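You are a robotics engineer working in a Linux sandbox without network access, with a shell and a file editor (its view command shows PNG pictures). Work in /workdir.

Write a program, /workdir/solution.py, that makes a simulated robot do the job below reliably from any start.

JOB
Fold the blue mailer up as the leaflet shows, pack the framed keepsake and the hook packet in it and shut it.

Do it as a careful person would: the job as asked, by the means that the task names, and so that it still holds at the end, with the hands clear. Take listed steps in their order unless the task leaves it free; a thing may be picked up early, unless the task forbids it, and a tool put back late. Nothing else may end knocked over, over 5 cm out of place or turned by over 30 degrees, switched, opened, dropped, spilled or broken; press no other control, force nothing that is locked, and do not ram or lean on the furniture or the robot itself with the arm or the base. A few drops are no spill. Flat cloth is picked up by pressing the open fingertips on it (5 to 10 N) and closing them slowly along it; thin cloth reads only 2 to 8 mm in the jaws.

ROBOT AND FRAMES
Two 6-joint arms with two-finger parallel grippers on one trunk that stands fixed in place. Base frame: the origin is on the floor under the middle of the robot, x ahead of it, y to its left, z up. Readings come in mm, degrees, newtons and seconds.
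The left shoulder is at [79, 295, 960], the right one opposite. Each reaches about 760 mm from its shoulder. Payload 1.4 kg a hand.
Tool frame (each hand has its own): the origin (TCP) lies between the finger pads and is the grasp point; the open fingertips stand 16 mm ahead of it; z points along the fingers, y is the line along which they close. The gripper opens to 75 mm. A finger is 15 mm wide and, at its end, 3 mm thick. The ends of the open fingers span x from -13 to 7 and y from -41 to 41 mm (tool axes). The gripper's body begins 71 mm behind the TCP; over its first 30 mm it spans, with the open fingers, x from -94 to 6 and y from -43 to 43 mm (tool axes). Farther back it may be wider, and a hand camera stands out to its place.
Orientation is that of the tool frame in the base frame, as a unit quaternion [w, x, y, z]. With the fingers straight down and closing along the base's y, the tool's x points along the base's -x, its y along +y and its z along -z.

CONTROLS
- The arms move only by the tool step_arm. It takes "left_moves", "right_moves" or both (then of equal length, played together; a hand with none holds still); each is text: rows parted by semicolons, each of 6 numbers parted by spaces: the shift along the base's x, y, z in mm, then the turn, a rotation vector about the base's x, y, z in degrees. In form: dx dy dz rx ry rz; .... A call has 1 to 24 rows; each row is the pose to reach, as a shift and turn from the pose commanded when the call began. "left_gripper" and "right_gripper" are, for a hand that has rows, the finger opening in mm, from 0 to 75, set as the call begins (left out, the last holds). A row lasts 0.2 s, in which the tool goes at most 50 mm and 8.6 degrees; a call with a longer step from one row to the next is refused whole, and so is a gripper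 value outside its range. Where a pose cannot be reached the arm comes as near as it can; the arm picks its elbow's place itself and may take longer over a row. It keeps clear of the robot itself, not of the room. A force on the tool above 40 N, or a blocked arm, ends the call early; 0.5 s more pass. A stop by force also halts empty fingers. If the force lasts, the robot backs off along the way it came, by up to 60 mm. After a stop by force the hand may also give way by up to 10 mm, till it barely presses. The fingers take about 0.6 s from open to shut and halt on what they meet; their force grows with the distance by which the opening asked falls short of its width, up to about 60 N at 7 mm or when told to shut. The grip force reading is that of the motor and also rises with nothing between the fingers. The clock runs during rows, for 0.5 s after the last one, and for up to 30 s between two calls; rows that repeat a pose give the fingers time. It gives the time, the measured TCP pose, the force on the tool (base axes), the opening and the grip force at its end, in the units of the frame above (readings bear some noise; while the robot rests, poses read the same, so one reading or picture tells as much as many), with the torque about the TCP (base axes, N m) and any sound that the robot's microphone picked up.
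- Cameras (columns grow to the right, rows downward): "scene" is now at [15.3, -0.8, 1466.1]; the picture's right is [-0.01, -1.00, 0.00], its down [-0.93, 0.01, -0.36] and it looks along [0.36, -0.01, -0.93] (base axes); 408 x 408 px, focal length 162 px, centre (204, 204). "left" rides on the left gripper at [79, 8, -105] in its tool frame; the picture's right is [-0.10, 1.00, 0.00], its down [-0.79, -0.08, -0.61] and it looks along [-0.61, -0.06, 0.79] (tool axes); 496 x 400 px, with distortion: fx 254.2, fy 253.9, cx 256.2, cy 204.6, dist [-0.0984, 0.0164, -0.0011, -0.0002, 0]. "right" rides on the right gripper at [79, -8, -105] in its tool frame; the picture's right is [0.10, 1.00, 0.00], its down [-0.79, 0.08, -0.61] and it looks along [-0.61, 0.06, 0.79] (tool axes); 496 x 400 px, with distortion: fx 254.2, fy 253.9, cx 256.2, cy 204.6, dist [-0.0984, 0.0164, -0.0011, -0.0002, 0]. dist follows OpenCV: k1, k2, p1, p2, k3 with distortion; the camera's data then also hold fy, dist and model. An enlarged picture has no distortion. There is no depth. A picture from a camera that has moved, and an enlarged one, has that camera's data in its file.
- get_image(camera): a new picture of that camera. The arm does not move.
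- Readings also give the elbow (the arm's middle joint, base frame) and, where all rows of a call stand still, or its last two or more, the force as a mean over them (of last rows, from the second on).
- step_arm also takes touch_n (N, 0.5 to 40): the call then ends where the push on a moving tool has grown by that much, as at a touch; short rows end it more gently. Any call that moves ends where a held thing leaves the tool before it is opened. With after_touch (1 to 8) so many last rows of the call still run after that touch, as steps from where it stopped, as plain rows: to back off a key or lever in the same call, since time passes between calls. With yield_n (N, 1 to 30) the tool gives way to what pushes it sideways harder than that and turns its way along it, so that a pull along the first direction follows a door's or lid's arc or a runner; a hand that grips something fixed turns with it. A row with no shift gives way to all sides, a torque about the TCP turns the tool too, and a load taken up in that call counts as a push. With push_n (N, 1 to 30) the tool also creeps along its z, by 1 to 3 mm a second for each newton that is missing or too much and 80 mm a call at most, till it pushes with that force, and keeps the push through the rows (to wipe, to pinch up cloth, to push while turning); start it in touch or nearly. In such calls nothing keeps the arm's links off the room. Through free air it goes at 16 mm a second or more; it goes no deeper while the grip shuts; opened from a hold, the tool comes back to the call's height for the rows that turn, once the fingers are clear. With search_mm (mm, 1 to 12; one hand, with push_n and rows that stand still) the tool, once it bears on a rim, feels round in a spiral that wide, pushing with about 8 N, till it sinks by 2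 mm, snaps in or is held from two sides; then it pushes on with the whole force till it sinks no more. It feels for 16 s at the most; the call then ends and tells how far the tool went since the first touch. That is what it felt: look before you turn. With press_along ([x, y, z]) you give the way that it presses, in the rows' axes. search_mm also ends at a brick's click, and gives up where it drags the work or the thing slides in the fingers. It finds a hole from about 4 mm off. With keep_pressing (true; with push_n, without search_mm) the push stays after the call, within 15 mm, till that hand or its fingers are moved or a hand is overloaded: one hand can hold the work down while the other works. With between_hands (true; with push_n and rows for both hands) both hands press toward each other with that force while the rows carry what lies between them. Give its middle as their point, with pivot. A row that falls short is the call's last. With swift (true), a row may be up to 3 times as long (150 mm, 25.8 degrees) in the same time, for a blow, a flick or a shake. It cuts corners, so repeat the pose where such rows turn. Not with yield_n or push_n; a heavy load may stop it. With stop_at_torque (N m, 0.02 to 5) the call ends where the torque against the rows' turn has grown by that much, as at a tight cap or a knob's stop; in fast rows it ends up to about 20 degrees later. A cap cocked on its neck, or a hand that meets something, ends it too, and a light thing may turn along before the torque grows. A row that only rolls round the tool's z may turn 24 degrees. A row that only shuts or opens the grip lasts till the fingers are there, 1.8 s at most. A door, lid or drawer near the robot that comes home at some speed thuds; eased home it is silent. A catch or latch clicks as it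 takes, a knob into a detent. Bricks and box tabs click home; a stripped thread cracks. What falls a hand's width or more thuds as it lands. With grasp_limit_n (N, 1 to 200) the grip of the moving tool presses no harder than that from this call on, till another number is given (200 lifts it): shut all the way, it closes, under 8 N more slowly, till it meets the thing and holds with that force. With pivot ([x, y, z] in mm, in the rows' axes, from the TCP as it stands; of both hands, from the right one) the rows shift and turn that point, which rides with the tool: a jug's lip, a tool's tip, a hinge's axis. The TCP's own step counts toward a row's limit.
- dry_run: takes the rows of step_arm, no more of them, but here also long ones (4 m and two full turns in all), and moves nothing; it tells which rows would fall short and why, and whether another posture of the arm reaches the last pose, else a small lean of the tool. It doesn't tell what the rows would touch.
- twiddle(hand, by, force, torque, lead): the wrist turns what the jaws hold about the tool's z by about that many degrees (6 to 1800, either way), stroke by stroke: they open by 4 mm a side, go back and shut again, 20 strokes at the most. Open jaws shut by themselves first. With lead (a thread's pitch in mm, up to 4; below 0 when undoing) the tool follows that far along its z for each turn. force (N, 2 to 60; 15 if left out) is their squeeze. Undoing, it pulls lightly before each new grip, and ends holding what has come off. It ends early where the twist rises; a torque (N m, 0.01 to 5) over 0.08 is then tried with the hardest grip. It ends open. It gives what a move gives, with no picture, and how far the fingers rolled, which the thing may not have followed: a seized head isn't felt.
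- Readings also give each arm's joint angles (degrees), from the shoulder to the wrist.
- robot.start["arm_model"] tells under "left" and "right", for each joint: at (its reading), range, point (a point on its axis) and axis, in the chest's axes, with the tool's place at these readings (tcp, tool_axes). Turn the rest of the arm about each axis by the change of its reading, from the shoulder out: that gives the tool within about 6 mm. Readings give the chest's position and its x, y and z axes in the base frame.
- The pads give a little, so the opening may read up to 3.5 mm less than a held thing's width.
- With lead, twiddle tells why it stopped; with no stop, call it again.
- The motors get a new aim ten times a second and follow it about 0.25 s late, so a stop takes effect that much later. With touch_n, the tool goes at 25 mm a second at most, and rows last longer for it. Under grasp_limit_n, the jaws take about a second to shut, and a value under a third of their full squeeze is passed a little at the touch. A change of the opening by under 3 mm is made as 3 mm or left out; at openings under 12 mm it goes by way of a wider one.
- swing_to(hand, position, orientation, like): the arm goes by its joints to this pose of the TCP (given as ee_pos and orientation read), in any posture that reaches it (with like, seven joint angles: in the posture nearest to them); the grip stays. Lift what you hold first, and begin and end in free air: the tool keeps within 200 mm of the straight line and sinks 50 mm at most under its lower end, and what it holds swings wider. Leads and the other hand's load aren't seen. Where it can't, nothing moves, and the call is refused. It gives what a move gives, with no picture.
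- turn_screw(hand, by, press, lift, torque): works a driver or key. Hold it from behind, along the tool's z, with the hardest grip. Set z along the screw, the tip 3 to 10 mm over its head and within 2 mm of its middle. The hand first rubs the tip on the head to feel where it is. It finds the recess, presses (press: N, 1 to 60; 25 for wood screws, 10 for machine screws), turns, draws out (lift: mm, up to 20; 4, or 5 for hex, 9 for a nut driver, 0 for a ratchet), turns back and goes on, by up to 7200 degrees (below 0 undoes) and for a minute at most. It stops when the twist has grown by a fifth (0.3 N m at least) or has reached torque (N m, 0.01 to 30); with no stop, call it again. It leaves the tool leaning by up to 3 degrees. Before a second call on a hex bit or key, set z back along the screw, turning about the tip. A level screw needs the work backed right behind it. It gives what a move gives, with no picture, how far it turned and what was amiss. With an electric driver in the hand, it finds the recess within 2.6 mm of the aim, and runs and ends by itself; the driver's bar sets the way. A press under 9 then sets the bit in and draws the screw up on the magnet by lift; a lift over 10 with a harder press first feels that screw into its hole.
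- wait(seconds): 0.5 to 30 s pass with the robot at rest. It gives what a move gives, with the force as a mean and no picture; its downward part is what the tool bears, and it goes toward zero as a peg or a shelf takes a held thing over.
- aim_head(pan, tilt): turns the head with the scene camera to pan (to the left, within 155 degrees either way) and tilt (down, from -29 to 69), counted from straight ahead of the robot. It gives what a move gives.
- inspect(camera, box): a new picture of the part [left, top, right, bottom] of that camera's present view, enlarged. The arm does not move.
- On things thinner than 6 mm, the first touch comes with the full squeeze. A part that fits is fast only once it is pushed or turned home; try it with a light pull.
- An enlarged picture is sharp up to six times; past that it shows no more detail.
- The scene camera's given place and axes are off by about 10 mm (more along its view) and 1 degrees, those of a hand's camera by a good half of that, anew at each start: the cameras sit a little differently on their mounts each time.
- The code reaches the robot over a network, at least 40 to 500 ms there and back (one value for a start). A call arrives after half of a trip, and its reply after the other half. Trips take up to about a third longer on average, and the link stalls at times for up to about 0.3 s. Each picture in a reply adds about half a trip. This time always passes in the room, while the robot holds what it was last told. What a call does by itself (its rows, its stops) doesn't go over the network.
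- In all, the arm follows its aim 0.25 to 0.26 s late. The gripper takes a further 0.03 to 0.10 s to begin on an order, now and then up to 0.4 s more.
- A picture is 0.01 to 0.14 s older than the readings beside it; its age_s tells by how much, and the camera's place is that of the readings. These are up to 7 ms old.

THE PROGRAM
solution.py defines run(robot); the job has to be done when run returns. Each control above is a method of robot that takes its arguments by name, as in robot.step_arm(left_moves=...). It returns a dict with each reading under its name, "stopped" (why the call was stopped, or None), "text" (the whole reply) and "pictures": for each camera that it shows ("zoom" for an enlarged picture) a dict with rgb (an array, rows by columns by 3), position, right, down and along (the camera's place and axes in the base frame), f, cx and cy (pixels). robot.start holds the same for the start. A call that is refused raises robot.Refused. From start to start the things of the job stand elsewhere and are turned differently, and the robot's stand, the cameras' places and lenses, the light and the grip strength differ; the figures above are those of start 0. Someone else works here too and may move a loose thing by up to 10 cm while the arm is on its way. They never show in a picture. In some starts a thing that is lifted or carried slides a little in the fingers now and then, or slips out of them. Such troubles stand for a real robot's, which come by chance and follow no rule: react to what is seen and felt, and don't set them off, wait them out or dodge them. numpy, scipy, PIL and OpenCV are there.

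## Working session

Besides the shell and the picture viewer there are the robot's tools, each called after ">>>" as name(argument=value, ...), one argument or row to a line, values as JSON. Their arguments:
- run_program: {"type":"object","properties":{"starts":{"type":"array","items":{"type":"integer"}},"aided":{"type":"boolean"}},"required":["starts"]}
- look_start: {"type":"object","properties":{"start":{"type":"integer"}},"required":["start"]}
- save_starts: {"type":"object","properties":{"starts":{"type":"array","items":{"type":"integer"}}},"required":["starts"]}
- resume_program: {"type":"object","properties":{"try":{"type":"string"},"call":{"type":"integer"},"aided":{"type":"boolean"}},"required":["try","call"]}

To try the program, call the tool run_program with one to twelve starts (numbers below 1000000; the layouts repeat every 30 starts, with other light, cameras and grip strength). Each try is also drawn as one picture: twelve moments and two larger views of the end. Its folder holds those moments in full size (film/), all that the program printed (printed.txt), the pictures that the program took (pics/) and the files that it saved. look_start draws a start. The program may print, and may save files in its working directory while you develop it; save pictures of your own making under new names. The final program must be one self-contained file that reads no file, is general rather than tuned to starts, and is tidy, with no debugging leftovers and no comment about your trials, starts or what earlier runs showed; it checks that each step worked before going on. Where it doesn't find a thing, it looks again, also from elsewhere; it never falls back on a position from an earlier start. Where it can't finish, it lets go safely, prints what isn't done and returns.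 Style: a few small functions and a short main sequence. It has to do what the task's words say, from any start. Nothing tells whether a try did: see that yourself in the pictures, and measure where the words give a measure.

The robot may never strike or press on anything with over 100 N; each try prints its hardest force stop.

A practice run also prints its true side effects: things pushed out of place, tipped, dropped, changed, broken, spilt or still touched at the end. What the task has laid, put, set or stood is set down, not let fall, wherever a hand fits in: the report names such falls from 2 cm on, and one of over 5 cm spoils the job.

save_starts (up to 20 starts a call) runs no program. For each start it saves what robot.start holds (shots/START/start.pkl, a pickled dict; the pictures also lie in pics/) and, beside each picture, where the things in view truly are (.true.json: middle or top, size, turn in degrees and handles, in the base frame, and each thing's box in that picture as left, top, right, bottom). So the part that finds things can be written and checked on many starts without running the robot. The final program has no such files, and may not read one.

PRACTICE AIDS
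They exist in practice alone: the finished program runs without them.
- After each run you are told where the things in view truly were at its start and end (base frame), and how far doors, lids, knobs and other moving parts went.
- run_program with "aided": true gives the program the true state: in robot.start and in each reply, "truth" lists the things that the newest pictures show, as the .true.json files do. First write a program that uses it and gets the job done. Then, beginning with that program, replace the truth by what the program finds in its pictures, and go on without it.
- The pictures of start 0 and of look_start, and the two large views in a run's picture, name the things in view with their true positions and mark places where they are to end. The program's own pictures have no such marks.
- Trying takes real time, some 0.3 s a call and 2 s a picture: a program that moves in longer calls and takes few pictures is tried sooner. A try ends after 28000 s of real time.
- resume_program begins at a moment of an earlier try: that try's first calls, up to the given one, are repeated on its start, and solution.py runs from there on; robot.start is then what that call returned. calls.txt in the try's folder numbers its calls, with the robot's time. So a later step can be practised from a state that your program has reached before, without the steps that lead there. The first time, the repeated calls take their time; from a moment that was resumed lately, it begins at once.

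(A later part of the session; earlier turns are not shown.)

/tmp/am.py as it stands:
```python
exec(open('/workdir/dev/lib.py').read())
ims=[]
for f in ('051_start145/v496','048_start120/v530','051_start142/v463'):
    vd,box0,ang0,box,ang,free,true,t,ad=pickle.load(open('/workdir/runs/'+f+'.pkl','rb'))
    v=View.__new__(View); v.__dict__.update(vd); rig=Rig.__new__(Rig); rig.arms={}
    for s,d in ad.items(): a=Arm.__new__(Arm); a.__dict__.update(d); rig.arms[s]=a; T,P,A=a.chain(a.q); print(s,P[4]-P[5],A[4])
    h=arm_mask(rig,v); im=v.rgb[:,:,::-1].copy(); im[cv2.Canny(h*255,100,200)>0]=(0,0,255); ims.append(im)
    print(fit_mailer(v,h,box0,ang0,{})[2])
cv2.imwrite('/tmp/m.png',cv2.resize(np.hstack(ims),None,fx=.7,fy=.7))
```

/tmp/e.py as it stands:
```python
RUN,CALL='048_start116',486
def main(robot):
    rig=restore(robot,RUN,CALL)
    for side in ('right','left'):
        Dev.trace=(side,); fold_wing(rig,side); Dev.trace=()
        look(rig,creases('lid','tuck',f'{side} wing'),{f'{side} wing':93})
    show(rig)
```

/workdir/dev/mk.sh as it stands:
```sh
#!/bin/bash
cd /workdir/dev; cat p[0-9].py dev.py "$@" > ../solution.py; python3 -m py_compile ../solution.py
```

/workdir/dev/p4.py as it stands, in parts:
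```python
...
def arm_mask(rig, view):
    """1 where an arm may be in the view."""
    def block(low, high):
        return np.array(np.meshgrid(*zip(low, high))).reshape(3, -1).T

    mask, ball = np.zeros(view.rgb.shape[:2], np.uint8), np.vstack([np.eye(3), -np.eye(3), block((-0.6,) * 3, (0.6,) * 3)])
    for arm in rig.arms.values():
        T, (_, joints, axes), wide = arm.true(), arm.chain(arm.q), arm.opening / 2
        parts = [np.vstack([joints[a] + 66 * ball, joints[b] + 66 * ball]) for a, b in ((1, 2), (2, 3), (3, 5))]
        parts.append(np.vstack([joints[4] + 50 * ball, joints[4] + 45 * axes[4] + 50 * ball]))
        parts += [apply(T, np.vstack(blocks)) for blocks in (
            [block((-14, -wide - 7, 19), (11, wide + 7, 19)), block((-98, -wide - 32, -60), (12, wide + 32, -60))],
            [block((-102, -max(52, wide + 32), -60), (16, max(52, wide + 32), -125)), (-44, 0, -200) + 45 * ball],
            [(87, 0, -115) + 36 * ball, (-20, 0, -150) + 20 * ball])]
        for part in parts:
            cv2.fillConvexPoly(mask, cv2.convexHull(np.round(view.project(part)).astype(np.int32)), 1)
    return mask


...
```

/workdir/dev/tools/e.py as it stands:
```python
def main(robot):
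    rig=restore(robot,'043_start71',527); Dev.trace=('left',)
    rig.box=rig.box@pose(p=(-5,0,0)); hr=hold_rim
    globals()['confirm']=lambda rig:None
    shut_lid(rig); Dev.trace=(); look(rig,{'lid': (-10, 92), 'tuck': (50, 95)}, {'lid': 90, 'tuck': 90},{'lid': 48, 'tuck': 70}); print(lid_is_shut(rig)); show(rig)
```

```bash
cd /workdir/dev && cat p5.py p6.py p7.py
```

```text
# ---------------------------------------------------------------- basic moves

CORNER = np.array([5.0, 0.0, 16.0])   # the fingertips' foremost corner when the hand leans toward its camera
READY = np.array([0, 60, 90, 50, 90, 0.0])
OTHER = {'left': 'right', 'right': 'left'}


def hand(yaw=0.0, roll=0.0, pitch=0.0):
    """Fingers down, then leaned back by pitch and to the right by roll, then turned by yaw."""
    return rot(z=yaw) @ rot(x=roll) @ rot(y=-pitch) @ DOWN


def tool(rig, place, R, point=TIP):
    """The tool pose with one of its points at a place in the mailer's frame."""
    return rig.box @ pose(R, np.asarray(place, float) - R @ point)


def raised(T, height):
    return pose(p=(0, 0, height)) @ T


def on_panel(rig, name, point, **angles):
    """A point of the flat blank, where it now is in the mailer's frame."""
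    return apply(panel_frames(np.eye(4), {**rig.angles, **angles})[name], point)


def aside(rig, side):
    """A tool pose well clear of the mailer, beside it."""
    s = SIDES[side]
    return tool(rig, (-10, 240 * s, 170), hand(0, -s * 25, 15))


def come(rig, side, T=None):
    """Swing a hand to a pose in free air, by default beside the mailer."""
    rig.swing(**{side: rig.arms[side].joints_for(aside(rig, side) if T is None else T, READY)})


def hold_down(rig, side, place, R, force, opening):
    """Press the fingertips on the mailer's floor and leave them there."""
    on = tool(rig, (*place, CARD), R, CORNER)
    come(rig, side)
    rig.move(grip={side: opening}, pace=40, grasp_limit_n=200, **{side: [raised(on, 120), raised(on, 12)]})
    rig.settle(side, within=2)
    confirm(rig)
    rig.move(push={side: (0, 0, -4)}, pace=6, **{side: on})
    rig.move(push={side: (0, 0, -force)}, rows=4, **{side: on})


def hold_floor(rig, side):
    hold_down(rig, side, (-14, 42 * SIDES[side]), hand(-22 * SIDES[side], -6 * SIDES[side], 26), 25, 0)


def relax(rig, side):
    """Take the pressure off a hand, where it is."""
    arm = rig.arms[side]
    rig.move(rows=4, **{side: arm.goal if gap(arm.true(), arm.goal)[0] < 10 else arm.true()})


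def stand_back(rig, side):
    relax(rig, side)
    rig.move(pace=30, **{side: [raised(rig.arms[side].goal, height) for height in (10, 120)]})
    rig.move(pace=40, **{side: aside(rig, side)})


def pinch(rig, side):
    """Shut the fingers on a single layer of card."""
    rig.move(grip={side: 0}, push={side: rig.arms[side].push}, grasp_limit_n=200, hold=4); show(rig, 'pinch %.1f' % rig.arms[side].opening, side)
    if not 0.8 < rig.arms[side].opening < 5:
        raise Mishap(f'the {side} hand did not get hold of the card')


def withdraw(rig):
    """Put back what is held, take off all pressure, let go of any card and draw both hands back the way they came."""
    if rig.taken_at is not None:
        goal, back, rig.taken_at = rig.arms['right'].goal, rig.taken_at, None
        rig.move(right=[raised(goal, TABLE + 105 - goal[2, 3]), raised(back, 80), back])
        rig.move(grip={'right': 75}, grasp_limit_n=200, hold=3)
    for side, arm in rig.arms.items():
        if arm.push.any():
            relax(rig, side)
    for side, arm in rig.arms.items():
        if np.linalg.norm(apply(inv(rig.box), arm.goal[:3, 3])[:2]) < 400 or arm.goal[2, 3] < TABLE + 100:
            rig.move(grip={side: min(arm.opening + 20, 75)}, grasp_limit_n=200, hold=2)
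            back = arm.goal @ pose(p=(0, 0, -45))
            rig.move(**{side: [back, raised(back, max(0, TABLE + 130 - back[2, 3]))]})


def slide(rig, target):
    """Drag the flat blank to a pose with a fingertip of each hand on its side panels."""
    def at(box, side):
        s = SIDES[side]
        return pose(R := hand(-48 * s, 0, 28), apply(box, (0, 134 * s, CARD)) - R @ CORNER)

    beyond = between(rig.box, target, 1.12)
    rig.swing(**{side: arm.joints_for(raised(at(rig.box, side), 110), READY) for side, arm in rig.arms.items()})
    rig.move(grip=dict.fromkeys(SIDES, 0), grasp_limit_n=200, **{side: raised(at(rig.box, side), 14) for side in SIDES})
    confirm(rig)
    rig.move(push=dict.fromkeys(SIDES, (0, 0, -4)), pace=6, **{side: at(rig.box, side) for side in SIDES})
    rig.move(push=dict.fromkeys(SIDES, (0, 0, -9)), rows=3, **{side: at(rig.box, side) for side in SIDES})
    ways = {side: (at(beyond, side) - at(rig.box, side))[:3, 3] for side in SIDES}
    pull = {side: 4.5 * way / max(np.linalg.norm(way), 10) + (0, 0, -9) for side, way in ways.items()}
    for shares in ([0.1], [0.4, 0.7, 1]):
        rig.move(push=pull, pace=12, **{side: [at(between(rig.box, beyond, t), side) for t in shares] for side in SIDES})
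    rig.move(rows=3, **{side: at(beyond, side) for side in SIDES})
    rig.move(pace=30, **{side: [raised(at(beyond, side), height) for height in (10, 120)] for side in SIDES})


# ---------------------------------------------------------------- front and back walls

def by_front(rig, out, up, tilt, pitch=25, finger=0.0, side='left'):
    """A hand closing along u and tilted toward the lid, with a point between its fingertips so far from the front crease."""
    s = SIDES[side]
    return tool(rig, (-61.5 - out, 45 * s, CARD / 2 + up), rot(y=tilt) @ hand(-90 * s, 0, pitch), CORNER + (0, finger, 0))


def prise_front(rig):
    """Lever the flat front wall up by its edge with one finger, while the other presses on the floor."""
    def at(tilt, opening, height=0.0):
        return by_front(rig, -8, CARD / 2 + height, tilt, finger=opening / 2)

    def pressing(force, opening=0.0):
        return {'left': np.r_[0, 0, -force, rig.box[:3, 1] * force * opening / 2]}

    arm = rig.arms['left']
    come(rig, 'left')
    rig.move(left=[at(-2.5, 74, 110), at(-2.5, 74, 8)], grip={'left': 74}, pace=40, grasp_limit_n=200)
    rig.settle('left')
    confirm(rig)
    rig.move(left=at(-2.5, 74, -1), push=pressing(4), pace=4)
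    rig.move(left=at(-2.5, 74), push=pressing(25), rows=4)
    rig.move(left=at(-2.5, 68), grip={'left': 0}, push=pressing(25), grasp_limit_n=18, hold=5); show(rig, 'squeezed', 'left')
    for tilt in (10, 30, 48):
        if arm.opening < 45:
            break
        rig.move(left=at(tilt, arm.opening), push=pressing(25, arm.opening), hold=12 * (tilt == 48))
    show(rig, 'prised', 'left')
    for opening in np.linspace(max(arm.opening, 0), 74, 4):
        rig.move(left=at(tilt, opening), grip={'left': opening}, push=pressing(6, opening), grasp_limit_n=200, rows=2)
    rig.move(left=at(tilt, 74, 12))
    rig.move(left=[by_front(rig, 62, 50, 0, finger=-35), by_front(rig, 62, 120, 0, finger=-35)])


def raise_front(rig):
    """Push the front wall up by its edge with one finger, and on over so far that it stays standing."""
    def behind(angle, out, up=-22.0):
        return by_front(rig, 60 * cosd(angle) + out, max(60 * sind(angle) + up, 3), 0, 42, -35)

    def resisting(angle, reach):
        return rig.box[:3, :3] @ (sind(angle), 0, cosd(angle)) * (1.4 * angle + 36) / reach

    def on_face(angle, opening=40):
        T = by_front(rig, 44 * cosd(angle) + 2 * sind(angle), 44 * sind(angle) - 2 * cosd(angle), 0, 42, -opening / 2)
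        return T, opening, resisting(angle, 44)

    rest = rig.angles['front']
    come(rig, 'left')
    rig.move(left=[behind(rest, 8, 90), behind(rest, 8, 25)], grip={'left': 70}, pace=40, grasp_limit_n=200)
    hold_down(rig, 'right', (30, -62), hand(35, 0, 20), 25, 30)
    rig.move(left=[behind(rest, 8), behind(rest, -2)], pace=10)
    for angle in (45, 65):
        if angle > rest:
            rig.move(left=behind(angle, -3), push={'left': resisting(angle, 60)}, pace=6)
    stages = [on_face(88, 70), on_face(100, 55)] + [on_face(angle) for angle in (115, 130, 142, 150, 151, 152)]
    rig.force_through('left', stages, most=4, pace=6)
    rig.call('wait', seconds=7); show(rig, 'held', 'left')
    rig.move(left=[on_face(angle)[0] for angle in (130, 105, 78)] + [raised(on_face(78)[0], 70)])
    stand_back(rig, 'right')
    rig.move(left=aside(rig, 'left'), pace=40)


def grab_front(rig, side='left', pitch=15):
    """Pinch the standing front wall.  Returns the hand's pose in the mailer's frame."""
    angle = rig.angles['front']
    grasp = by_front(rig, 38 * cosd(angle), 38 * sind(angle), angle - 90, pitch, side=side)
    come(rig, side)
    rig.move(grip={side: 36}, pace=40, grasp_limit_n=200, **{side: [raised(grasp, 90), raised(grasp, 32)]})
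    rig.settle(side, within=2)
    confirm(rig)
    rig.move(pace=12, **{side: grasp})
    pinch(rig, side)
    return inv(rig.box) @ grasp


def let_go_front(rig, side='left'):
    rig.move(grip={side: 30}, hold=2)
    rig.move(pace=30, **{side: [raised(rig.arms[side].goal, 90), aside(rig, side)]})


def carry(rig, target):
    """Slide the mailer to a pose by its standing front wall."""
    rig.move(left=target @ grab_front(rig), pace=12, hold=1)
    let_go_front(rig)


def rolled(rig, edge, angle):
    """The mailer's pose when it is tipped sideways about the line v = edge."""
    return rig.box @ about(np.array([0, edge, 0.0]), (-np.sign(edge), 0, 0), angle)


def raise_back(rig):
    """Lift the blank's right side, pinch the back wall's right ear and fold the wall over by it."""
    def on_ear(box, back, ear, out=0, slant=24):
        along, across = np.array([-sind(slant), cosd(slant), 0]), np.array([-cosd(slant), -sind(slant), 0])
        grasp = pose(np.array([across, np.cross(along, across), along]).T, (101.5, -132, 0) - out * along)
        return panel_frames(box, {'back': back, 'right back ear': ear})['right back ear'] @ grasp

    def tipped(angle, turn=0):
        return rig.box @ pose(rot(z=turn)) @ about(np.array([-61.5, 0, 0]), (0, -1, 0), angle)

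    rest = rig.angles['back']
    turn, ear = np.interp(rest, (0, 50), (-9, 0)), np.interp(rest, (0, 50), (18, 0))
    grasp, lifted = grab_front(rig, pitch=25), tipped(0, turn) @ inv(rig.box) @ rolled(rig, 164, 13)
    come(rig, 'right')
    rig.move(left=lifted @ grasp, right=raised(on_ear(lifted, rest, ear, 90), 40), grip={'right': 66}, pace=30)
    rig.move(right=on_ear(lifted, rest, ear, 60))
    rig.settle('right', within=2)
    rig.move(right=on_ear(lifted, rest, ear), pace=12)
    try:
        pinch(rig, 'right')
    except Mishap:
        rig.move(right=on_ear(lifted, rest, ear, 90), grip={'right': 30})
        rig.move(left=rig.box @ grasp)
        raise
    let_go_front(rig)
    park(rig, 'left')
    stages = ((22, -8, 10, 25), (22, -5, 25, 18), (20, -2, 50, 8), (20, 0, 75, 0), (16, 0, 100, -8), (12, 0, 127, -15), (10, 0, 153, -18))
    for tip, turn, back, ear in stages:
        if back > rest:
            load = (1.4 * back + 36) * np.r_[0, 0, -1 / 123, -rig.box[:3, 1]]
            rig.move(right=on_ear(tipped(tip, turn), back, ear), push={'right': load}, pace=12)
    rig.call('wait', seconds=9); show(rig, 'held', 'right')
    rig.move(right=on_ear(tipped(5), 124, -17))
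    rig.move(grip={'right': 60}, hold=1); show(rig, 'opened', 'right')
    rig.move(right=[on_ear(rig.box, 88, -4, out, 36) for out in (25, 85)] + [aside(rig, 'right')])


# ---------------------------------------------------------------- ears and side walls

EAR_IN = 72
LOCKED = {'outer': 90, 'rim': 81, 'inner': 99, 'front ear': 90, 'back ear': 90}


def push_ear(rig, side, wall, peak):
    """Sweep an ear round with the shut fingers, far enough past square that it stays square."""
    s, t, name = SIDES[side], 1 if wall == 'back' else -1, f'{side} {wall} ear'
    postures = {'front': [(-80, -22, 33), (-80, -14, 45), (-80, 8, 46), (-80, 17, 44)],
                'back': [(-8, 45, 6), (0, 48, 22), (0, 45, 36), (0, 33, 40)]}[wall]

    def at(angle, behind=4, outward=0, up=0):
        height = np.interp(angle, [0, 75, 145], [12, 31, 13])
        place = apply(panel_frames(np.eye(4), {**rig.angles, name: angle})[name], (t * (61.5 + height), s * 144, -behind))
        yaw, roll, pitch = (np.interp(angle, [0, 45, 90, 140], column) for column in zip(*postures))
        return tool(rig, place + (0, s * outward, up), hand(s * yaw, -s * roll, pitch))

    first = min(rig.angles.get(name, 0), 70) - 8
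    come(rig, side)
    rig.move(grip={side: 0}, pace=40, **{side: at(first, 22, 70, 80)})
    rig.move(**{side: [at(first, 22, 50, 15), at(first, 18)]})
    load = panel_frames(rig.box, {**rig.angles, name: peak})[name][:3, 2]
    rig.move(pace=10, push={side: 1.3 * load}, **{side: [at(a) for a in np.linspace(first, peak, 9)]})
    rig.call('wait', seconds=8); show(rig, 'held', side)
    rig.move(**{side: [at(a) for a in (115, 85, 60)] + [at(60, 15, 40, 80)]})


def fold_ears(rig, side):
    hold_floor(rig, OTHER[side])
    for wall in ('back', 'front'):
        if rig.angles[f'{side} {wall} ear'] < EAR_IN:
            push_ear(rig, side, wall, 146)
    stand_back(rig, OTHER[side])


def bend_sides(rig):
    """Tip the mailer onto each side in turn, which leaves the outer walls standing off the table."""
    grasp = grab_front(rig)
    for side, s in SIDES.items():
        if rig.angles[f'{side} outer'] < 17:
            rig.move(left=[rolled(rig, 103 * s, a) @ grasp for a in (15, 30, 45)], push={'left': (0, 0, -2)})
            rig.call('wait', seconds=5); show(rig, 'held', 'left')
            rig.move(left=[rolled(rig, 103 * s, a) @ grasp for a in (30, 15, 0)])
    let_go_front(rig)


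def jaws(rig, side, place, lean, finger=0.0, u=-6, pitch=22):
    """The tool pose, leaning outward, with a point between the fingertips at a place (outward, up) beside the floor."""
    s = SIDES[side]
    return tool(rig, (u, s * place[0], place[1]), hand(0, -s * lean, pitch), TIP + (0, s * finger, 0))


def square_wall(rig, side, wall):
    """Nudge a wall that has sagged outward back upright."""
    s, t = SIDES[side], 1 if wall == 'back' else -1
    R = {'front': hand(-75 * s, 30 * s, 35), 'back': hand(8 * s, -62 * s, -10)}[wall]

    def at(out, v=86, z=42):
        return tool(rig, (t * (63 + out), s * v, z), R, CORNER if wall == 'back' else TIP)

    come(rig, side)
    rig.move(grip={side: 0}, pace=30, **{side: [at(25, 200, 110), at(30, 130, 60), at(28)]})
    rig.move(pace=8, push={side: -t * rig.box[:3, 0]}, hold=2, **{side: at(1 if wall == 'back' else -3)}); show(rig, 'nudged', side)
    rig.move(pace=30, **{side: [at(25), at(28, 130, 60), at(25, 200, 110)]})


def on_chain(outer, bend, reach=48):
    """A point (outward, up) on the outside of the inner wall, with the outer wall and both top creases at these angles."""
    legs = ((61.1, outer), (6.7, outer + bend), (reach, outer + 2 * bend), (-2, outer + 2 * bend + 90))
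    return np.array([103.2, CARD / 2]) + sum(length * np.array([cosd(a), sind(a)]) for length, a in legs)


def roll_side(rig, side, clicks):
    """Raise an outer wall, roll the inner wall over the ears and squeeze until its tabs are in their slots."""
    def go(way, opening=None, **options):
        rig.move(grip=None if opening is None else {side: opening}, **{side: way}, **options)

    come(rig, side)
    go(jaws(rig, side, (262, 70), 45), 0, pace=40, grasp_limit_n=200)
    go([jaws(rig, side, (250, 22), 45), jaws(rig, side, (217, 18), 45)])
    go([jaws(rig, side, on_chain(a, bend), 45 + a / 5, -2) for a, bend in ((22, 0), (36, 2), (50, 4), (62, 8), (72, 14))], pace=12)
    for opening in (20, 40, 62):
        go(jaws(rig, side, on_chain(72, 14), 60, -opening / 2 - 2), opening, rows=2)
    for outer, bend, height in ((80, 24, 50), (85, 35, 48), (88, 47, 46), (90, 58, 40), (90, 70, 29)):
        lower = np.array([105 + height * cosd(outer), height])
        out, down = lower - on_chain(outer, bend)
        opening = np.hypot(out, down)
        go(jaws(rig, side, lower, np.degrees(np.arctan2(-down, out)), opening / 2), opening, pace=10, rows=3)
    go(jaws(rig, side, (105, 22), 0, 13), 26, pace=10, rows=3, push={side: (0, 0, -3)})
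    astride = jaws(rig, side, (100, 25), 0)
    for squeeze in (12, 16, 20):
        go(astride, 0, hold=6, grasp_limit_n=45)
        go(astride, 14, hold=3, grasp_limit_n=200)
        go(astride, 0, hold=6, grasp_limit_n=squeeze)
        for force in (8, 14, 19, 24):
            if rig.clicks < clicks:
                go(raised(astride, -4), push={side: (0, 0, -force)}, hold=2)
        go(astride, rows=3)
        go(astride, 20, hold=2, grasp_limit_n=200)
        if rig.clicks >= clicks:
            break
    go([jaws(rig, side, (100, 85), 0), aside(rig, side)])


def lock_side(rig, side, clicks):
    """Square the front and back walls, then roll one side wall over their ears until so many clicks have been heard."""
    hold_floor(rig, OTHER[side])
    for wall in ('back', 'front'):
        if rig.angles[wall] < 88 and side == 'right':
            square_wall(rig, side, wall)
    roll_side(rig, side, clicks); show(rig, 'clicks %d' % rig.clicks)
    stand_back(rig, OTHER[side])
    if rig.clicks >= clicks:
        rig.angles.update({f'{side} {name}': angle for name, angle in LOCKED.items()}, front=89, back=90)
```

```bash
cd /workdir/dev && cat p8.py p9.py
```

```text
# ---------------------------------------------------------------- packing

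GOODS = {'framed keepsake': (88, 58, 17), 'hook packet': (70, 44, 17)}
BOARD, PICK_PITCH = 6, 27


def good_mask(view, name):
    """1 where a view has the colours of one of the goods; and where it has those of their wooden board."""
    red, blue, _ = tints(view)
    yellow = blue < np.minimum(-0.38, -2.2 * red - 0.08)
    mask = yellow if name == 'hook packet' else (blue > 0.08) & (red > -0.33)
    mask = cv2.morphologyEx(mask.astype(np.uint8), cv2.MORPH_OPEN, np.ones((3, 3)))
    closed = cv2.morphologyEx(mask, cv2.MORPH_CLOSE, np.ones((5, 5)))
    holes = ndimage.label(closed == 0)[0]
    small = np.bincount(holes.ravel())[holes] < 0.03 * mask.size
    return (closed | small).astype(np.float32), ((red > 0.06) & (blue < -0.06) & ~yellow).astype(np.float32)


def find_good(view, name, low, high, hidden=0):
    """Pose of the underside of one of the goods, its length along x, sought between two corners; or None."""
    size, (mask, wood), low = np.array(GOODS[name]), good_mask(view, name), np.subtract(low, 70)
    above = view.from_above((2 * mask - 1) * (1 - hidden), low, np.add(high, 70) - low, 0.5, TABLE + 13)
    grid, best = np.moveaxis(np.mgrid[-70:70:2, -70:70:2], 0, 2), (0.4, None)
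    for yaw in range(0, 180, 6):
        outside = (np.abs(grid @ rot(z=yaw)[:2, :2]) - size[:2] / 2).max(2)
        inner, ring = outside < 0, (outside > 8) & (outside < 18)
        pattern = np.float32(inner / inner.sum() - ring / ring.sum()) / 2
        _, score, _, (column, row) = cv2.minMaxLoc(cv2.matchTemplate(above, pattern, cv2.TM_CCORR))
        if score > best[0]:
            best = (score, np.array([*(low + 70 + 2 * np.array([row, column])), yaw]))
    if best[1] is None:
        return None

    def outline(place, height, margin=0, levels=(0, size[2])):
        corners = np.array(np.meshgrid(*[(-half - margin, half + margin) for half in size[:2] / 2], levels)).reshape(3, -1).T
        pixels = view.project(apply(raised(flat_pose(*place), height), corners))
        hull = cv2.convexHull(np.round(pixels * 16).astype(np.int32))
        return cv2.fillConvexPoly(np.zeros(mask.shape, np.uint8), hull, 255, cv2.LINE_AA, 4) / np.float32(255)

    around = outline(best[1], 3, 22) - outline(best[1], 3, 6)
    height = BOARD * ((wood * around).sum() > 0.25 * around.sum())

    def cost(place):
        """The top has to have the colours; the sides, which lie in shade, may have them."""
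        return ((0.4 * outline(place, height, levels=size[2:]) * (1 - mask) - outline(place, height) * mask) * (1 - hidden)).sum()

    fit = minimize(cost, best[1], method='Nelder-Mead',
                   options={'initial_simplex': best[1] + np.vstack([(0, 0, 0), 5 * np.eye(3)]), 'xatol': 0.3, 'fatol': 5})
    Dev.found = (best[0], -fit.fun / outline(fit.x, height).sum(), outline(fit.x, height), mask)
    return raised(flat_pose(*fit.x), height)


def locate(rig, name):
    """Find one of the goods with the scene camera: first anywhere in reach, then in a close view."""
    for low, high in (((rig.edge, -470), (720, 260)), ((rig.edge, -620), (850, 550))):
        view = head_view(rig, [(*low, TABLE), (*high, TABLE), (low[0], high[1], TABLE)])
        found = find_good(view, name, low, high, arm_mask(rig, view))
        if found is not None:
            view = head_view(rig, found[:3, 3], 170)
            found = find_good(view, name, found[:2, 3] - 25, found[:2, 3] + 25, arm_mask(rig, view))
        spotted(rig, view, name, found)
        if found is not None:
            return found
    return None


def is_packed(rig, found):
    return found is not None and (np.abs(place_of(inv(rig.box) @ found)[:2]) < (48, 84)).all()


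def clearance(rig, T):
    """How far a hand's camera, body and fingers stay from the mailer's walls and upright lid."""
    points = apply(inv(rig.box) @ T, [(87, 0, -115)] + [(x, y, z) for x, z in ((-60, -70), (0, -70), (0, 0)) for y in (-35, 35)])
    blocks = (((0, 0, 0), (63, 105, 64)), ((62, 0, 0), (4, 144, 238)))
    return min(np.linalg.norm(np.maximum(np.abs(points - middle) - half, 0), axis=1).min() for middle, half in blocks) - 25


def grasp_pose(rig, found):
    """The right hand's pose for taking a thing across its width, from the end that suits the arm and clears the mailer."""
    def cost(T):
        arm = rig.arms['right']
        q = arm.joints_for(T, READY)
        near_limits = -min(np.minimum(q - arm.low, arm.high - q)[3:].min(), 40)
        in_the_way = clearance(rig, T) < 20 or apply(T, (87, 0, -115))[0] < 185
        return 10 * sum(gap(arm.true(q), T)) + near_limits + 150 * in_the_way

    poses = [found @ pose(R, (-7 * cosd(yaw), 0, 6) - R @ TIP) for yaw in (0, 180) for R in [hand(yaw, 0, PICK_PITCH)]]
    return min(poses, key=lambda T: cost(T) + cost(raised(T, 50)))


def pick(rig, name, found):
    """Hover over one of the goods until the hand's camera shows it between the fingers, then take it."""
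    rig.move(grip={'right': 75}, grasp_limit_n=200)
    grasp = grasp_pose(rig, found)
    come(rig, 'right', raised(grasp, 110))
    for _ in range(3):
        rig.move(right=raised(grasp, 34))
        rig.settle('right', within=2)
        view = hand_view(rig, 'right')
        now = find_good(view, name, found[:2, 3] - 30, found[:2, 3] + 30)
        spotted(rig, view, name, now)
        if now is None:
            break
        u, v, turn = place_of(inv(found) @ now)
        turn = (turn + 90) % 180 - 90
        if abs(turn) > 25:
            break
        step = found @ pose(rot(z=turn), (u, v, now[2, 3] - found[2, 3])) @ inv(found)
        found, grasp = step @ found, step @ grasp
        if np.hypot(u, v) < 9 and abs(turn) < 7:
            rig.move(right=[raised(grasp, 22), grasp], pace=10, hold=1)
            rig.move(grip={'right': 0}, grasp_limit_n=20, hold=7); show(rig, 'gripped', 'right')
            if -7 < rig.arms['right'].opening - GOODS[name][1] < 7:
                rig.taken_at = grasp
                return
            rig.move(grip={'right': 75}, grasp_limit_n=200, hold=3)
            break
    raise Mishap(f'the {name} is no longer where it was')


def put_in(rig, name, found, slot):
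    """Carry one of the goods low over the table, lift it over the side wall and set it down at a slot (u, v, height)."""
    def go(way, **options):
        rig.move(right=way, carrying=True, **options)
        if arm.opening < 15:
            rig.taken_at = None
            raise Mishap(f'the {name} slipped out of the fingers')

    def at(u, v, height, yaw=0):
        return tool(rig, (u, v, height + 6), hand(yaw, 0, PICK_PITCH))

    def round_by(v):
        corners = np.array([start, (start[0], min(start[1], v), *start[2:]), (-12, v, 38, 0), (-12, -190, 38, 0)])
        return [at(*(a + t * (b - a))) for a, b in zip(corners, corners[1:]) if (a != b).any() for t in np.linspace(0.125, 1, 8)]

    arm = rig.arms['right']
    pick(rig, name, found)
    go(raised(arm.goal, 4))
    start = np.r_[apply(inv(rig.box) @ arm.goal, TIP)[:2], 38, place_of(inv(rig.box) @ arm.goal @ pose(DOWN))[2]]
    go(at(*start))
    go(min(map(round_by, range(-190, -360, -20)), key=lambda way: sum(max(0, 22 - clearance(rig, T)) for T in way)))
    try:
        confirm(rig)
    except Mishap:
        look(rig, {}, hands_away=False)
        if (np.abs(place_of(rig.box) - (410, 100, 0)) > (75, 160, 14)).any():
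            raise
    go([at(-12, -175, 84), at(-8, slot[1], 84), at(*slot[:2], 62), at(*slot[:2], slot[2] + 16)])
    rig.settle('right', within=2)
    go(at(*slot[:2], slot[2] - 2), pace=6, hold=1); show(rig, 'down', 'right')
    rig.move(grip={'right': min(arm.opening + 11, 75)}, grasp_limit_n=200, hold=2)
    rig.taken_at = None
    rig.move(right=[at(*slot[:2], slot[2] + 30), at(-12, slot[1], 95), aside(rig, 'right')])


def free_slot(rig, name, others):
    """Where to set one of the goods in the mailer: beside those that are in it, or else on top of them."""
    for v in (32, -32) if name == 'framed keepsake' else (-39, 39):
        for other, found in others.items():
            u0, v0, turn = place_of(inv(rig.box) @ found)
            if abs(v - v0) < np.abs((sind(turn), cosd(turn))) @ GOODS[other][:2] / 2 + GOODS[name][1] / 2 + 9:
                break
        else:
            return 0, v, CARD
    return np.clip(u0, -8, 4), np.clip(v0, -32, 32), CARD + GOODS[other][2]


# ---------------------------------------------------------------- shutting

SPRING = 3.2   # N mm per degree of the lid's and the tuck flap's creases


def fold_wing(rig, side):
    """Sweep a wing round with one finger, the lid giving way a little, and squeeze it toward the lid."""
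    def at(before, beyond, opening=66):
        """One finger so far before the lid's face and beyond its edge; the other one stays behind the lid."""
        place = on_panel(rig, 'lid', (188, s * (92 + beyond), before))
        return tool(rig, place, hand(-90 * s, 0, 62), (-8, -s * opening / 2, 16))

    s, rest, holder = SIDES[side], rig.angles[f'{side} wing'], rig.arms[OTHER[side]]
    rig.move(grip={side: 66}, grasp_limit_n=200)
    grab_front(rig, holder.side, 25)
    look(rig, {}, hands_away=False)
    come(rig, side, raised(at(-24, 130), 30))
    rig.move(**{side: at(-24, 36)})
    rig.settle(side, within=2)
    crease = apply(rig.box, on_panel(rig, 'lid', (188, s * 92, 0)))
    in_hand = apply(inv(holder.true()), crease)
    for angle, give in ((8, 14), (13, 19), (23, 21), (46, 17), (60, 13), (74, 9), (86, 4), (98, 1), (114, 0), (130, 0)):
        load, dragged = np.clip((angle - rest) / 13, 0, 1), np.clip(apply(holder.true(), in_hand) - crease, -12, 12) * (1.25, 1, 0)
        force = rig.box[:3, :3] @ (-cosd(angle), -s * sind(angle), 0) * load * (0.6 + angle / 50)
        T = pose(p=dragged) @ at(41 * sind(angle) + give * load, 36 * cosd(angle) - 4 * sind(angle))
        rig.move(pace=10, rows=2, ease=False, push={side: force}, **{side: T})
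    for opening, beyond in ((38, -30), (26, -33), (17 if rest < 80 else 14, -35)):
        rig.move(grip={side: opening}, pace=10, rows=3, **{side: at(opening - CARD / 2, beyond, opening)})
    rig.call('wait', seconds=10); show(rig, 'held', side, OTHER[side])
    rig.move(grip={side: 70}, hold=2, **{side: at(62, -10, 70)})
    rig.move(**{side: [at(62, 60, 70), raised(at(40, 130), 30)]})
    let_go_front(rig, holder.side)


def hold_rim(rig):
    """Pin the mailer by the top of its right wall."""
    on_rim = tool(rig, (-12, -100, 64), hand(0, 30, 22))
    come(rig, 'right')
    rig.move(right=[raised(on_rim, 60), raised(on_rim, 10)], grip={'right': 0}, grasp_limit_n=200)
    rig.settle('right')
    confirm(rig)
    rig.move(right=on_rim, pace=5, push={'right': (0, 0, -4)})
    rig.move(right=on_rim, push={'right': (0, 0, -9)})


def crease_tuck(rig, peak=110):
    """Pinch the tuck flap and bend it over until its crease keeps a set."""
    def at(lid, tuck, out=0):
        along = np.array([cosd(50), sind(50), 0])
        R = np.array([np.cross((0, 0, 1), along), (0, 0, -1), -along]).T
        return panel_frames(rig.box, {**rig.angles, 'lid': lid, 'tuck': tuck})['tuck'] @ pose(R, (272, 15, 0) + out * along)

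    def load(lid, tuck):
        return {'left': np.r_[rig.box[:3, :3] @ ((tuck - lid) / 38, 0, -3), -rig.box[:3, 1] * 3.5 * tuck]}

    lid, tuck, leftward = rig.angles['lid'], rig.angles['tuck'], pose(p=rig.box[:3, 1] * 90)
    rig.move(grip={'left': 60}, grasp_limit_n=200)
    come(rig, 'left', leftward @ at(lid, tuck, 70))
    hold_rim(rig)
    rig.move(left=[at(lid, tuck, 60), at(lid, tuck)])
    rig.settle('left', within=2)
    pinch(rig, 'left')
    for stage in ((0, 35), (-5, 70), (-14, 96), (-21, peak)):
        if stage[1] > tuck:
            rig.move(left=at(*stage), push=load(*stage), pace=12)
    rig.call('wait', seconds=10); show(rig, 'held', 'left', 'right')
    rig.move(left=[at(-8, 92), at(8, 70)])
    rig.move(grip={'left': 45}, hold=2)
    rig.move(left=[at(8, 70, 70), leftward @ at(8, 70, 70)])
    stand_back(rig, 'right')


def shut_lid(rig):
    """Push the lid over by its tuck flap, squeeze the flap in behind the front wall, then press the lid home."""
    def inward(angle):
        return rig.box[:3, :3] @ (-cosd(angle), 0, -sind(angle))

    def at(tip, lean, finger):
        return tool(rig, tip, rot(y=-lean) @ hand(-90, 0, 15), CORNER + (0, finger, 0))

    def on_lid(lid):
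        return on_panel(rig, 'lid', (242.5 - far, 5, -CARD / 2), lid=lid)

    def moment(angle, rest):
        return SPRING * min(angle - rest, 0.34 * angle + 8.6)

    def astride(lid, tuck, opening=None):
        """One fingertip on the flap and, unless an opening is given, the other on the lid; neither has to slide."""
        lid, tuck = max(lid, first), max(tuck, rest)
        tip = on_panel(rig, 'tuck', (242.5 + near, 5, -CARD / 2), lid=lid, tuck=tuck)
        across, on_tuck = on_lid(lid) - tip, moment(tuck, rest) / near
        lower = inward(lid + tuck - 90) / (120 * sind(tuck)) if opening else inward(lid) / (120 - far)
        force = on_tuck * inward(lid + tuck) + (moment(lid, first) - on_tuck * (near + 120 * cosd(tuck))) * lower
        opening = opening or np.linalg.norm(across)
        return at(tip, max(np.degrees(np.arctan2(across[2], across[0])), -3), -opening / 2), opening, force

    def press(lid, opening, lean, force):
        return at(on_lid(lid), lean, opening / 2), opening, force * inward(lid)

    if rig.box[0, 3] < rig.edge + 55:
        raise GiveUp('shutting the lid, with the mailer too near the edge of the table')
    rest, first, near, far = rig.angles['tuck'], rig.angles['lid'], 32, 36
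    tucked = first > 70
    start, opening, _ = press(first, 75, 0, 0) if tucked else astride(first, rest, 56)
    rig.move(grip={'left': opening}, grasp_limit_n=200)
    come(rig, 'left', pose(p=rig.box[:3, :3] @ (-60, 110, 55)) @ start)
    hold_rim(rig)
    rig.move(left=[pose(p=rig.box[:3, :3] @ (-40, 40, 50)) @ start, raised(start, 30), raised(start, 9)])
    rig.settle('left', within=2)
    if not tucked:
        lowering = [astride(*stage, 56) for stage in ((0, 82), (11, 85), (22, 88), (32, 90), (42, 92), (50, 94))]
        squeezing = [astride(*stage) for stage in ((52, 98), (54, 107), (56, 115), (61, 116), (67, 116), (73, 114))]
        rig.force_through('left', lowering + squeezing, most=4, pace=8)
        rig.force_through('left', [press(76, 48, 28, 4), press(79, 58, 16, 4), press(83, 75, 6, 4)], most=0, pace=8)
    rig.force_through('left', [press(88, 75, 2, 6), press(92, 75, 0, 9), press(94, 75, 0, 13)], most=0, pace=8)
    rig.call('wait', seconds=15); show(rig, 'pressed', 'left')
    stand_back(rig, 'left')
    stand_back(rig, 'right')
    rig.call('wait', seconds=10)


def lid_is_shut(rig):
    """From above a lid that is ajar looks shut, so see it from the side with the left hand's camera."""
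    if rig.angles['lid'] < 25:
        return False
    come(rig, 'left', tool(rig, (0, 195, 135), hand(-90, 0, 56)))
    rig.call('wait', seconds=0.5)
    view = hand_view(rig, 'left')
    fingers = np.zeros(view.rgb.shape[:2], np.uint8)
    fingers[int(view.project(apply(rig.arms['left'].true(), (7, 38, 16)))[1]) - 6:] = 1
    box, angles, bad = fit_mailer(view, fingers, rig.box, rig.angles, {'lid': (20, 93)}); seen(rig, view, box, angles, ['lid'], bad)
    rig.angles['lid'] = angles['lid']
    park(rig, 'left')
    return angles['lid'] > 86


# ---------------------------------------------------------------- the job

BLANK_PLACE, WORK_PLACE, BOX_PLACE = (385, 90), (395, 90), (400, 60)


def both(*names):
    return [f'{side} {name}' for side in SIDES for name in names]


def position(rig, ideal):
    """Bring the mailer to where both arms can work on it."""
    target, standing = best_place(rig, ideal), rig.angles['front'] > 60
    for _ in range(4):
        off = np.abs(place_of(rig.box) - place_of(target))
        if (off < ((12, 22, 4) if standing else (16, 28, 9))).all() and rig.box[0, 3] > rig.edge + 78:
            return
        print('position', place_of(rig.box), '->', place_of(target), 'edge', rig.edge)
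        try:
            (carry if standing else slide)(rig, target)
            rig.box = target
        except Mishap as mishap:
            print('Trying again:', mishap)
            withdraw(rig)
        look(rig, {})


def achieve(rig, what, step, done, free, *outcomes, place=WORK_PLACE, tries=4):
    """Repeat a step, looking at the mailer after each go, until it is done."""
    for _ in range(tries):
        if done():
            return
        if place:
            position(rig, place)
        print('==', what, Dev.n)
        try:
            step(rig)
        except Mishap as mishap:
            print('Trying again:', mishap)
            withdraw(rig)
        look(rig, free() if callable(free) else free, *outcomes)
    if not done():
        raise GiveUp(what)


def folded(rig, least, *names):
    return lambda: min(rig.angles[name] for name in names) >= least


def get_ready(rig):
    """Calibrate on the blank and slide it into place; if that is far off, calibrate there again."""
    for _ in range(2):
        calibrate(rig); print('calibrated', Dev.n, place_of(rig.box)); rig.__dict__.pop('gauge', 0)
        survey(rig)
        found = rig.box
        position(rig, BLANK_PLACE)
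        if gap(found, rig.box)[0] < 60:
            return


def fold_walls(rig):
    def front(rig):
        (prise_front if rig.angles['front'] < 13 else raise_front)(rig)

    ears = both('front ear', 'back ear')
    achieve(rig, 'raising the front wall', front, folded(rig, 80, 'front'), creases('front'), {'front': 25}, {'front': 84},
            place=BLANK_PLACE, tries=7)
    achieve(rig, 'raising the back wall', raise_back, folded(rig, 80, 'back'), creases('back', 'front', 'lid', *ears), {'back': 84},
            place=BLANK_PLACE)
    for side in ('right', 'left'):
        pair = [name for name in ears if side in name]
        achieve(rig, f'folding the {side} ears in', lambda rig: fold_ears(rig, side), folded(rig, EAR_IN, *pair),
                creases('back', 'front', *pair), dict.fromkeys(pair, 86))


def fold_sides(rig):
    achieve(rig, 'raising the side walls', bend_sides, folded(rig, 15, *both('outer')), creases('back', 'front', *both('outer')),
            dict.fromkeys(both('outer'), 22))
    for side in ('right', 'left'):
        chain, clicks = [f'{side} {name}' for name in ('outer', 'rim', 'inner')], rig.clicks + 2
        achieve(rig, f'locking the {side} wall', lambda rig: lock_side(rig, side, clicks), lambda: rig.clicks >= clicks,
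                lambda: creases('lid') if rig.clicks >= clicks else creases('back', 'front', *chain), dict(zip(chain, (88, 60, 80))), tries=3)


def pack(rig):
    packed = {}

    def pack_next(rig):
        found = {name: locate(rig, name) for name in GOODS}
        packed.update({name: T for name, T in found.items() if is_packed(rig, T)})
        for name, T in found.items():
            if T is not None and not is_packed(rig, T):
                packed.pop(name, None)
                return put_in(rig, name, T, free_slot(rig, name, packed))

    achieve(rig, 'packing the goods', pack_next, lambda: len(packed) == len(GOODS), creases('lid'), tries=9)


def close(rig):
    survey(rig)
    for side in ('right', 'left'):
        wing = f'{side} wing'
        achieve(rig, f'folding the {wing} in', lambda rig: fold_wing(rig, side), folded(rig, 87, wing), creases('lid', 'tuck', wing),
                {wing: 93}, place=BOX_PLACE)
    achieve(rig, 'creasing the tuck flap', crease_tuck, folded(rig, 45, 'tuck'), creases('lid', 'tuck'), {'tuck': 62}, place=BOX_PLACE)
    achieve(rig, 'shutting the lid', shut_lid, lambda: lid_is_shut(rig), {'lid': (-10, 92), 'tuck': (50, 95)}, {'lid': 90, 'tuck': 90},
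            {'lid': 48, 'tuck': 70}, place=None)


def job(robot):
    rig = Rig(robot)
    try:
        get_ready(rig)
        fold_walls(rig)
        fold_sides(rig)
        pack(rig)
        close(rig)
    except (GiveUp, robot.Refused) as reason:
        print('The job is not done; it failed at:', reason)
        withdraw(rig)
    show(rig)
```

```bash
cd /workdir/dev && cat dev.py e40.py e43.py; cat sum.sh lg.sh c.sh; ls /workdir; ls /workdir/tries 2>/dev/null | tail -30
```

```text
# ======== development aids
import pickle, sys, time, os
np.set_printoptions(precision=1, suppress=True, linewidth=170)
class Tee:
    def __init__(s): s.f = open('out.txt', 'w')
    def write(s, x): s.f.write(x); s.f.flush()
    def flush(s): pass
NAMES = {'front wall': 'front', 'back wall': 'back', 'lid': 'lid', 'tuck flap': 'tuck'}
for _s in SIDES:
    NAMES.update({f'{_s} {a}': f'{_s} {b}' for a, b in (('front ear', 'front ear'), ('back ear', 'back ear'), ('outer wall', 'outer'), ('wall top', 'rim'), ('inner wall', 'inner'), ('lid wing', 'wing'))})
SHORT = {n: {'front': 'F', 'back': 'B', 'lid': 'L', 'tuck': 'T'}.get(n) or ''.join(w[0] for w in n.split()) for n in NAMES.values()}
class Dev:
    shown = {}; trace = (); states = {}; head = None
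    n = 0; true = {}; truebox = None; things = {}; log = []; fresh = set(); views = []
_call = Rig.call
def dcall(self, name, **kw):
    r = _call(self, name, **kw); Dev.n += 1
    if r.get('sound') or r.get('sounds'): print('   SOUND', Dev.n, r.get('sound') or r.get('sounds'))
    if r.get('stopped'): print('   STOP', Dev.n, r['stopped'])
    elif name == 'step_arm':
        extra = [l for l in r['text'].split('\n') if l and not l.startswith(('t:', 'left_', 'right_', 'chest', 'head pan', 'left joints allow', 'right joints allow', 'stops so far'))]
        if extra: print('   NOTE', Dev.n, ' | '.join(extra)[:250])
    if r.get('truth'):
        Dev.fresh = set(); A = []; Q = []
        for t in r['truth']:
            n = t['name'].replace('blue mailer ', ''); Dev.things[n] = t
            if n in NAMES:
                Dev.true[NAMES[n]] = t['now']; Dev.fresh.add(NAMES[n])
        m = Dev.things.get('blue mailer')
        if m: Dev.truebox = flat_pose(*m['centre'][:2], m['yaw'] + 90)
    Dev.log.append((Dev.n, name, kw, {k: v for k, v in r.items() if k != 'pictures'}, {s: (a.q.copy(), a.command.copy(), a.goal.copy()) for s, a in self.arms.items()}))
    Dev.states[Dev.n] = pickle.dumps(({k: v for k, v in self.__dict__.items() if k not in ('robot', 'arms', 'reading', 'whole', 'room')}, {s: a.__dict__ for s, a in self.arms.items()}, Dev.n, Dev.true, Dev.things))
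    Dev.head = (self.whole.__dict__ if self.whole else None, self.room)
    return r
Rig.call = dcall
def show(rig, tag='', *sides):
    m = Dev.things.get('blue mailer')
    s = '#%d %s | ' % (Dev.n, tag)
    if m:
        d = place_of(inv(rig.box) @ Dev.truebox @ getattr(rig, 'gauge', np.eye(4)))
        if np.abs(d).max() > 1.5: s += 'd(%d %d %d) ' % tuple(np.round(d))
        if m['tilt'] or m['centre'][2] > 742: s += 'tilt %d z %d ' % (m['tilt'], m['centre'][2] - 741)
        s += ' '.join('%s=%d%s' % (SHORT[n], round(a), '' if n in Dev.fresh else '?') for n in PANELS for a in [Dev.true.get(n, 0)] if abs(a - Dev.shown.get(n, 0)) >= 1.5 or (tag == '' and abs(a) >= 1.5))
        Dev.shown.update({n: a for n, a in Dev.true.items() if abs(a - Dev.shown.get(n, 0)) >= 1.5})
    for h in sides:
        a = rig.arms[h]; Bi = inv(rig.box)
        s += ' | %s %s e%s F%s o%.0f' % (h[0], apply(Bi @ a.true(), TIP), apply(Bi @ a.true(), TIP) - apply(Bi @ a.goal, TIP), np.round(Bi[:3, :3] @ rig.reading[h + '_ft_force']).astype(int), a.opening)
        if np.abs(a.push[:3]).max() > .5: s += ' p%s' % np.round(Bi[:3, :3] @ a.push[:3]).astype(int)
    print(s)
def snap(rig, name, cam='scene', at=(30, 0, 30), radius=190):
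    v = head_view(rig, apply(rig.box, at), radius) if cam == 'scene' else hand_view(rig, cam)
    cv2.imwrite(name + '.png', v.rgb[:, :, ::-1])
    pickle.dump((v.__dict__, rig.box, dict(Dev.true), Dev.truebox, {s: (a.true(), a.opening, a.q) for s, a in rig.arms.items()}), open(name + '.pkl', 'wb'))
    return v
def restore(robot, path, call=None):
    if call is None: st, arms, Dev.n, Dev.true, Dev.things = pickle.load(open('/workdir/runs/' + path, 'rb'))
    else:
        Dev.states, head = pickle.load(open('/workdir/runs/' + path + '/states.pkl', 'rb')); Dev.states = {k: v for k, v in Dev.states.items() if k <= call}
        st, arms, Dev.n, Dev.true, Dev.things = pickle.loads(Dev.states[call]); w = View.__new__(View); w.__dict__.update(head[0]); st.update(whole=w, room=head[1])
    rig = Rig.__new__(Rig); rig.clicks = 0; rig.taken_at = None; rig.__dict__.update(st); rig.robot = robot; rig.reading = robot.start; rig.arms = {}
    for s, d in arms.items():
        a = Arm.__new__(Arm); a.__dict__.update(d); rig.arms[s] = a; a.__dict__.setdefault('surplus', np.zeros(6))
    m = Dev.things.get('blue mailer')
    if m: Dev.truebox = flat_pose(*m['centre'][:2], m['yaw'] + 90)
    return rig
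def run(robot):
    sys.stdout = Tee(); t = time.time()
    try: main(robot)
    except Exception:
        import traceback; traceback.print_exc(file=sys.stdout)
    finally:
        pickle.dump(Dev.log, open('log.pkl', 'wb')); pickle.dump((Dev.states, Dev.head), open('states.pkl', 'wb')); print('real %.0f s' % (time.time() - t))
_move = Rig.move
def dmove(self, *a, **kw):
    r = _move(self, *a, **kw)
    if Dev.trace: show(self, '.', *Dev.trace)
    return r
Rig.move = dmove
def sync(rig):
    if not hasattr(rig, 'gauge'): rig.gauge = inv(Dev.truebox) @ rig.box
    rig.box = Dev.truebox @ rig.gauge
    rig.angles.update({n: a for n, a in Dev.true.items()})

def seen(rig, view, box, angles, free, bad):
    """log a vision result against the truth"""
    t = Dev.truebox
    line = '#%d %s bad %.3f' % (Dev.n, 'confirm' if free is None else 'look', bad)
    d = place_of(inv(rig.box) @ box)
    if free is not None: line += ' at %s' % np.round(place_of(box)).astype(int)
    line += ' moved %s' % d
    if t is not None:
        if not hasattr(rig, 'gauge'): rig.gauge = inv(t) @ rig.box
        line += ' err %s' % place_of(inv(t @ rig.gauge) @ box)
        if free is not None: line += ' | ' + ' '.join('%s=%d(%+d%s)' % (SHORT[n], round(angles[n]), round(angles[n] - Dev.true.get(n, 0)), '' if n in Dev.fresh else '?') for n in PANELS if n in free or abs(angles[n] - Dev.true.get(n, 0)) > 6)
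    elif free: line += ' | ' + ' '.join('%s=%d' % (SHORT[n], round(angles[n])) for n in free)
    if free is not None or bad > 0.02 or (np.abs(d) > (3, 3, 1.5)).any(): print(line)
    name = 'v%03d' % Dev.n
    pickle.dump((view.__dict__, rig.box, dict(rig.angles), box, angles, free, dict(Dev.true), t, {s: a.__dict__ for s, a in rig.arms.items()}), open(name + '.pkl', 'wb'))
    im = view.rgb.copy(); im[cv2.Canny((draw_mailer(view, box, angles) * 255).astype(np.uint8), 100, 200) > 0] = (255, 0, 0)
    cv2.imwrite(name + '.png', im[:, :, ::-1])

def spotted(rig, view, name, found):
    t = Dev.things.get(name); line = '#%d %s %s' % (Dev.n, 'hand' if view.dist.any() else 'head', name.split()[1])
    im = view.rgb.copy()
    if found is None: line += ' NOT FOUND'
    else:
        line += ' %s z%d score %.2f %.2f' % (place_of(found), found[2, 3], *Dev.found[:2])
        im[cv2.Canny((Dev.found[2] * 255).astype(np.uint8), 100, 200) > 0] = (255, 0, 0)
    if t: line += ' true %s %d tilt %s' % (t['centre'], (t['yaw'] + 90 * ('keep' in name)) % 180, t['tilt'])
    print(line); cv2.imwrite('g%03d.png' % Dev.n, im[:, :, ::-1])
    pickle.dump((view.__dict__, Dev.things, {s: a.__dict__ for s, a in rig.arms.items()}, rig.box), open('g%03d.pkl' % Dev.n, 'wb'))
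def main(robot): job(robot)
def main(robot):
    rig=restore(robot,RUN,CALL)
    for side in ('right','left'):
        Dev.trace=(side,); fold_wing(rig,side); Dev.trace=()
        look(rig,creases('lid','tuck',f'{side} wing'),{f'{side} wing':93})
    show(rig)
#!/bin/bash
# sum.sh NNN: one line per start of a run
for d in ../runs/$1_start*; do f=$d/out.txt; echo "-- ${d##*start}: $(grep '^==' $f | sed -E 's/== //; s/ [0-9]+$//; s/(raising|folding|locking|packing|creasing|shutting) the //' | uniq -c | awk '($1>1 && !($2=="front" && $1==2) && !($2=="goods" && $1==3)){printf "%s; ", $0}' | tr -s ' ') $(grep -E 'not done|Trace|Error|Trying' $f | sed 's/Trying again: the //' | tr '\n' ';') $(tail -2 $f | head -1 | grep -oE ' (L|T|lw|rw)=[0-9]+' | tr -d '\n')"; done
#!/bin/bash
# lg.sh RUN [from-pattern] [max lines]: compact log
awk -v p="${2:-.}" '$0~p{f=1} f' ../runs/$1/out.txt | grep -v "confirm bad 0.0" | sed -E 's/ (lr|li|rr|ri)=(60|80)\([-+0-9?]*\)//g; s/; the commanded pose is now the measured one//; s/\(the readings are from after the stop\)//; s/ +/ /g; s/\[ /[/g; s/ \]/]/g; s/score //; s/ tilt 0//' | awk '!(/^position|no longer where/ && seen[substr($0,1,14)]++ > 3)' | cut -c1-${4:-190} | head -${3:-60}
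#!/bin/bash
# c.sh RUN a b side [creases]: compact per-call trace
python3 /workdir/dev/tools/calls.py "$@" | sed -E "s/ +/ /g; s/step_arm //; s/\{[^}]*\} //; s/\[ /[/g; s/\.\]/]/g; s/\. / /g; s/rot \[[^]]*\] //; s/F \[[^]]*\] //; s/\.[0-9]//g; s/-0/0/g; s/ \]/]/g; s/([ep]) \[/\1[/g" | tr '\n' ';'; echo
__pycache__
dev
pics
runs
shots
solution.py
start0
```

```bash
cd /workdir/dev && sed -i 's/joints\[4\] + 45 \* axes\[4\] + 50 \* ball/joints[4] + SIDES[arm.side] * 45 * axes[4] + 50 * ball/' p4.py && grep -n "45 \* axes" p4.py && python3 /tmp/am.py 2>&1 | tail -12; mkdir -p bak/v4 && cp p?.py bak/v4/; (echo "RUN,CALL='048_start116',486"; cat e43.py) > /tmp/e.py; ./mk.sh /tmp/e.py; ls ../runs | tail -20
```

```text
47:        parts.append(np.vstack([joints[4] + 50 * ball, joints[4] + SIDES[arm.side] * 45 * axes[4] + 50 * ball]))
left [27.7 23.2 38.8] [0.8 0.6 0.1]
right [24.2 11.7 45.7] [-0.6 -0.7 -0.4]
0.005540529093582569
left [ 32.3 -14.2  39.5] [ 0.8 -0.6  0.1]
right [ 27.8 -23.2  38.7] [-0.8  0.6 -0.1]
0.0
left [28.  23.4 38.4] [0.8 0.6 0.1]
right [25.1 14.7 44.2] [-0.6 -0.7 -0.3]
0.0
048_start111
048_start113
048_start116
048_start120
048_start91
048_start98
049_start116
050_start116
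051_start122
051_start123
051_start124
051_start127
051_start133
051_start134
051_start136
051_start139
051_start140
051_start142
051_start145
051_start147
```

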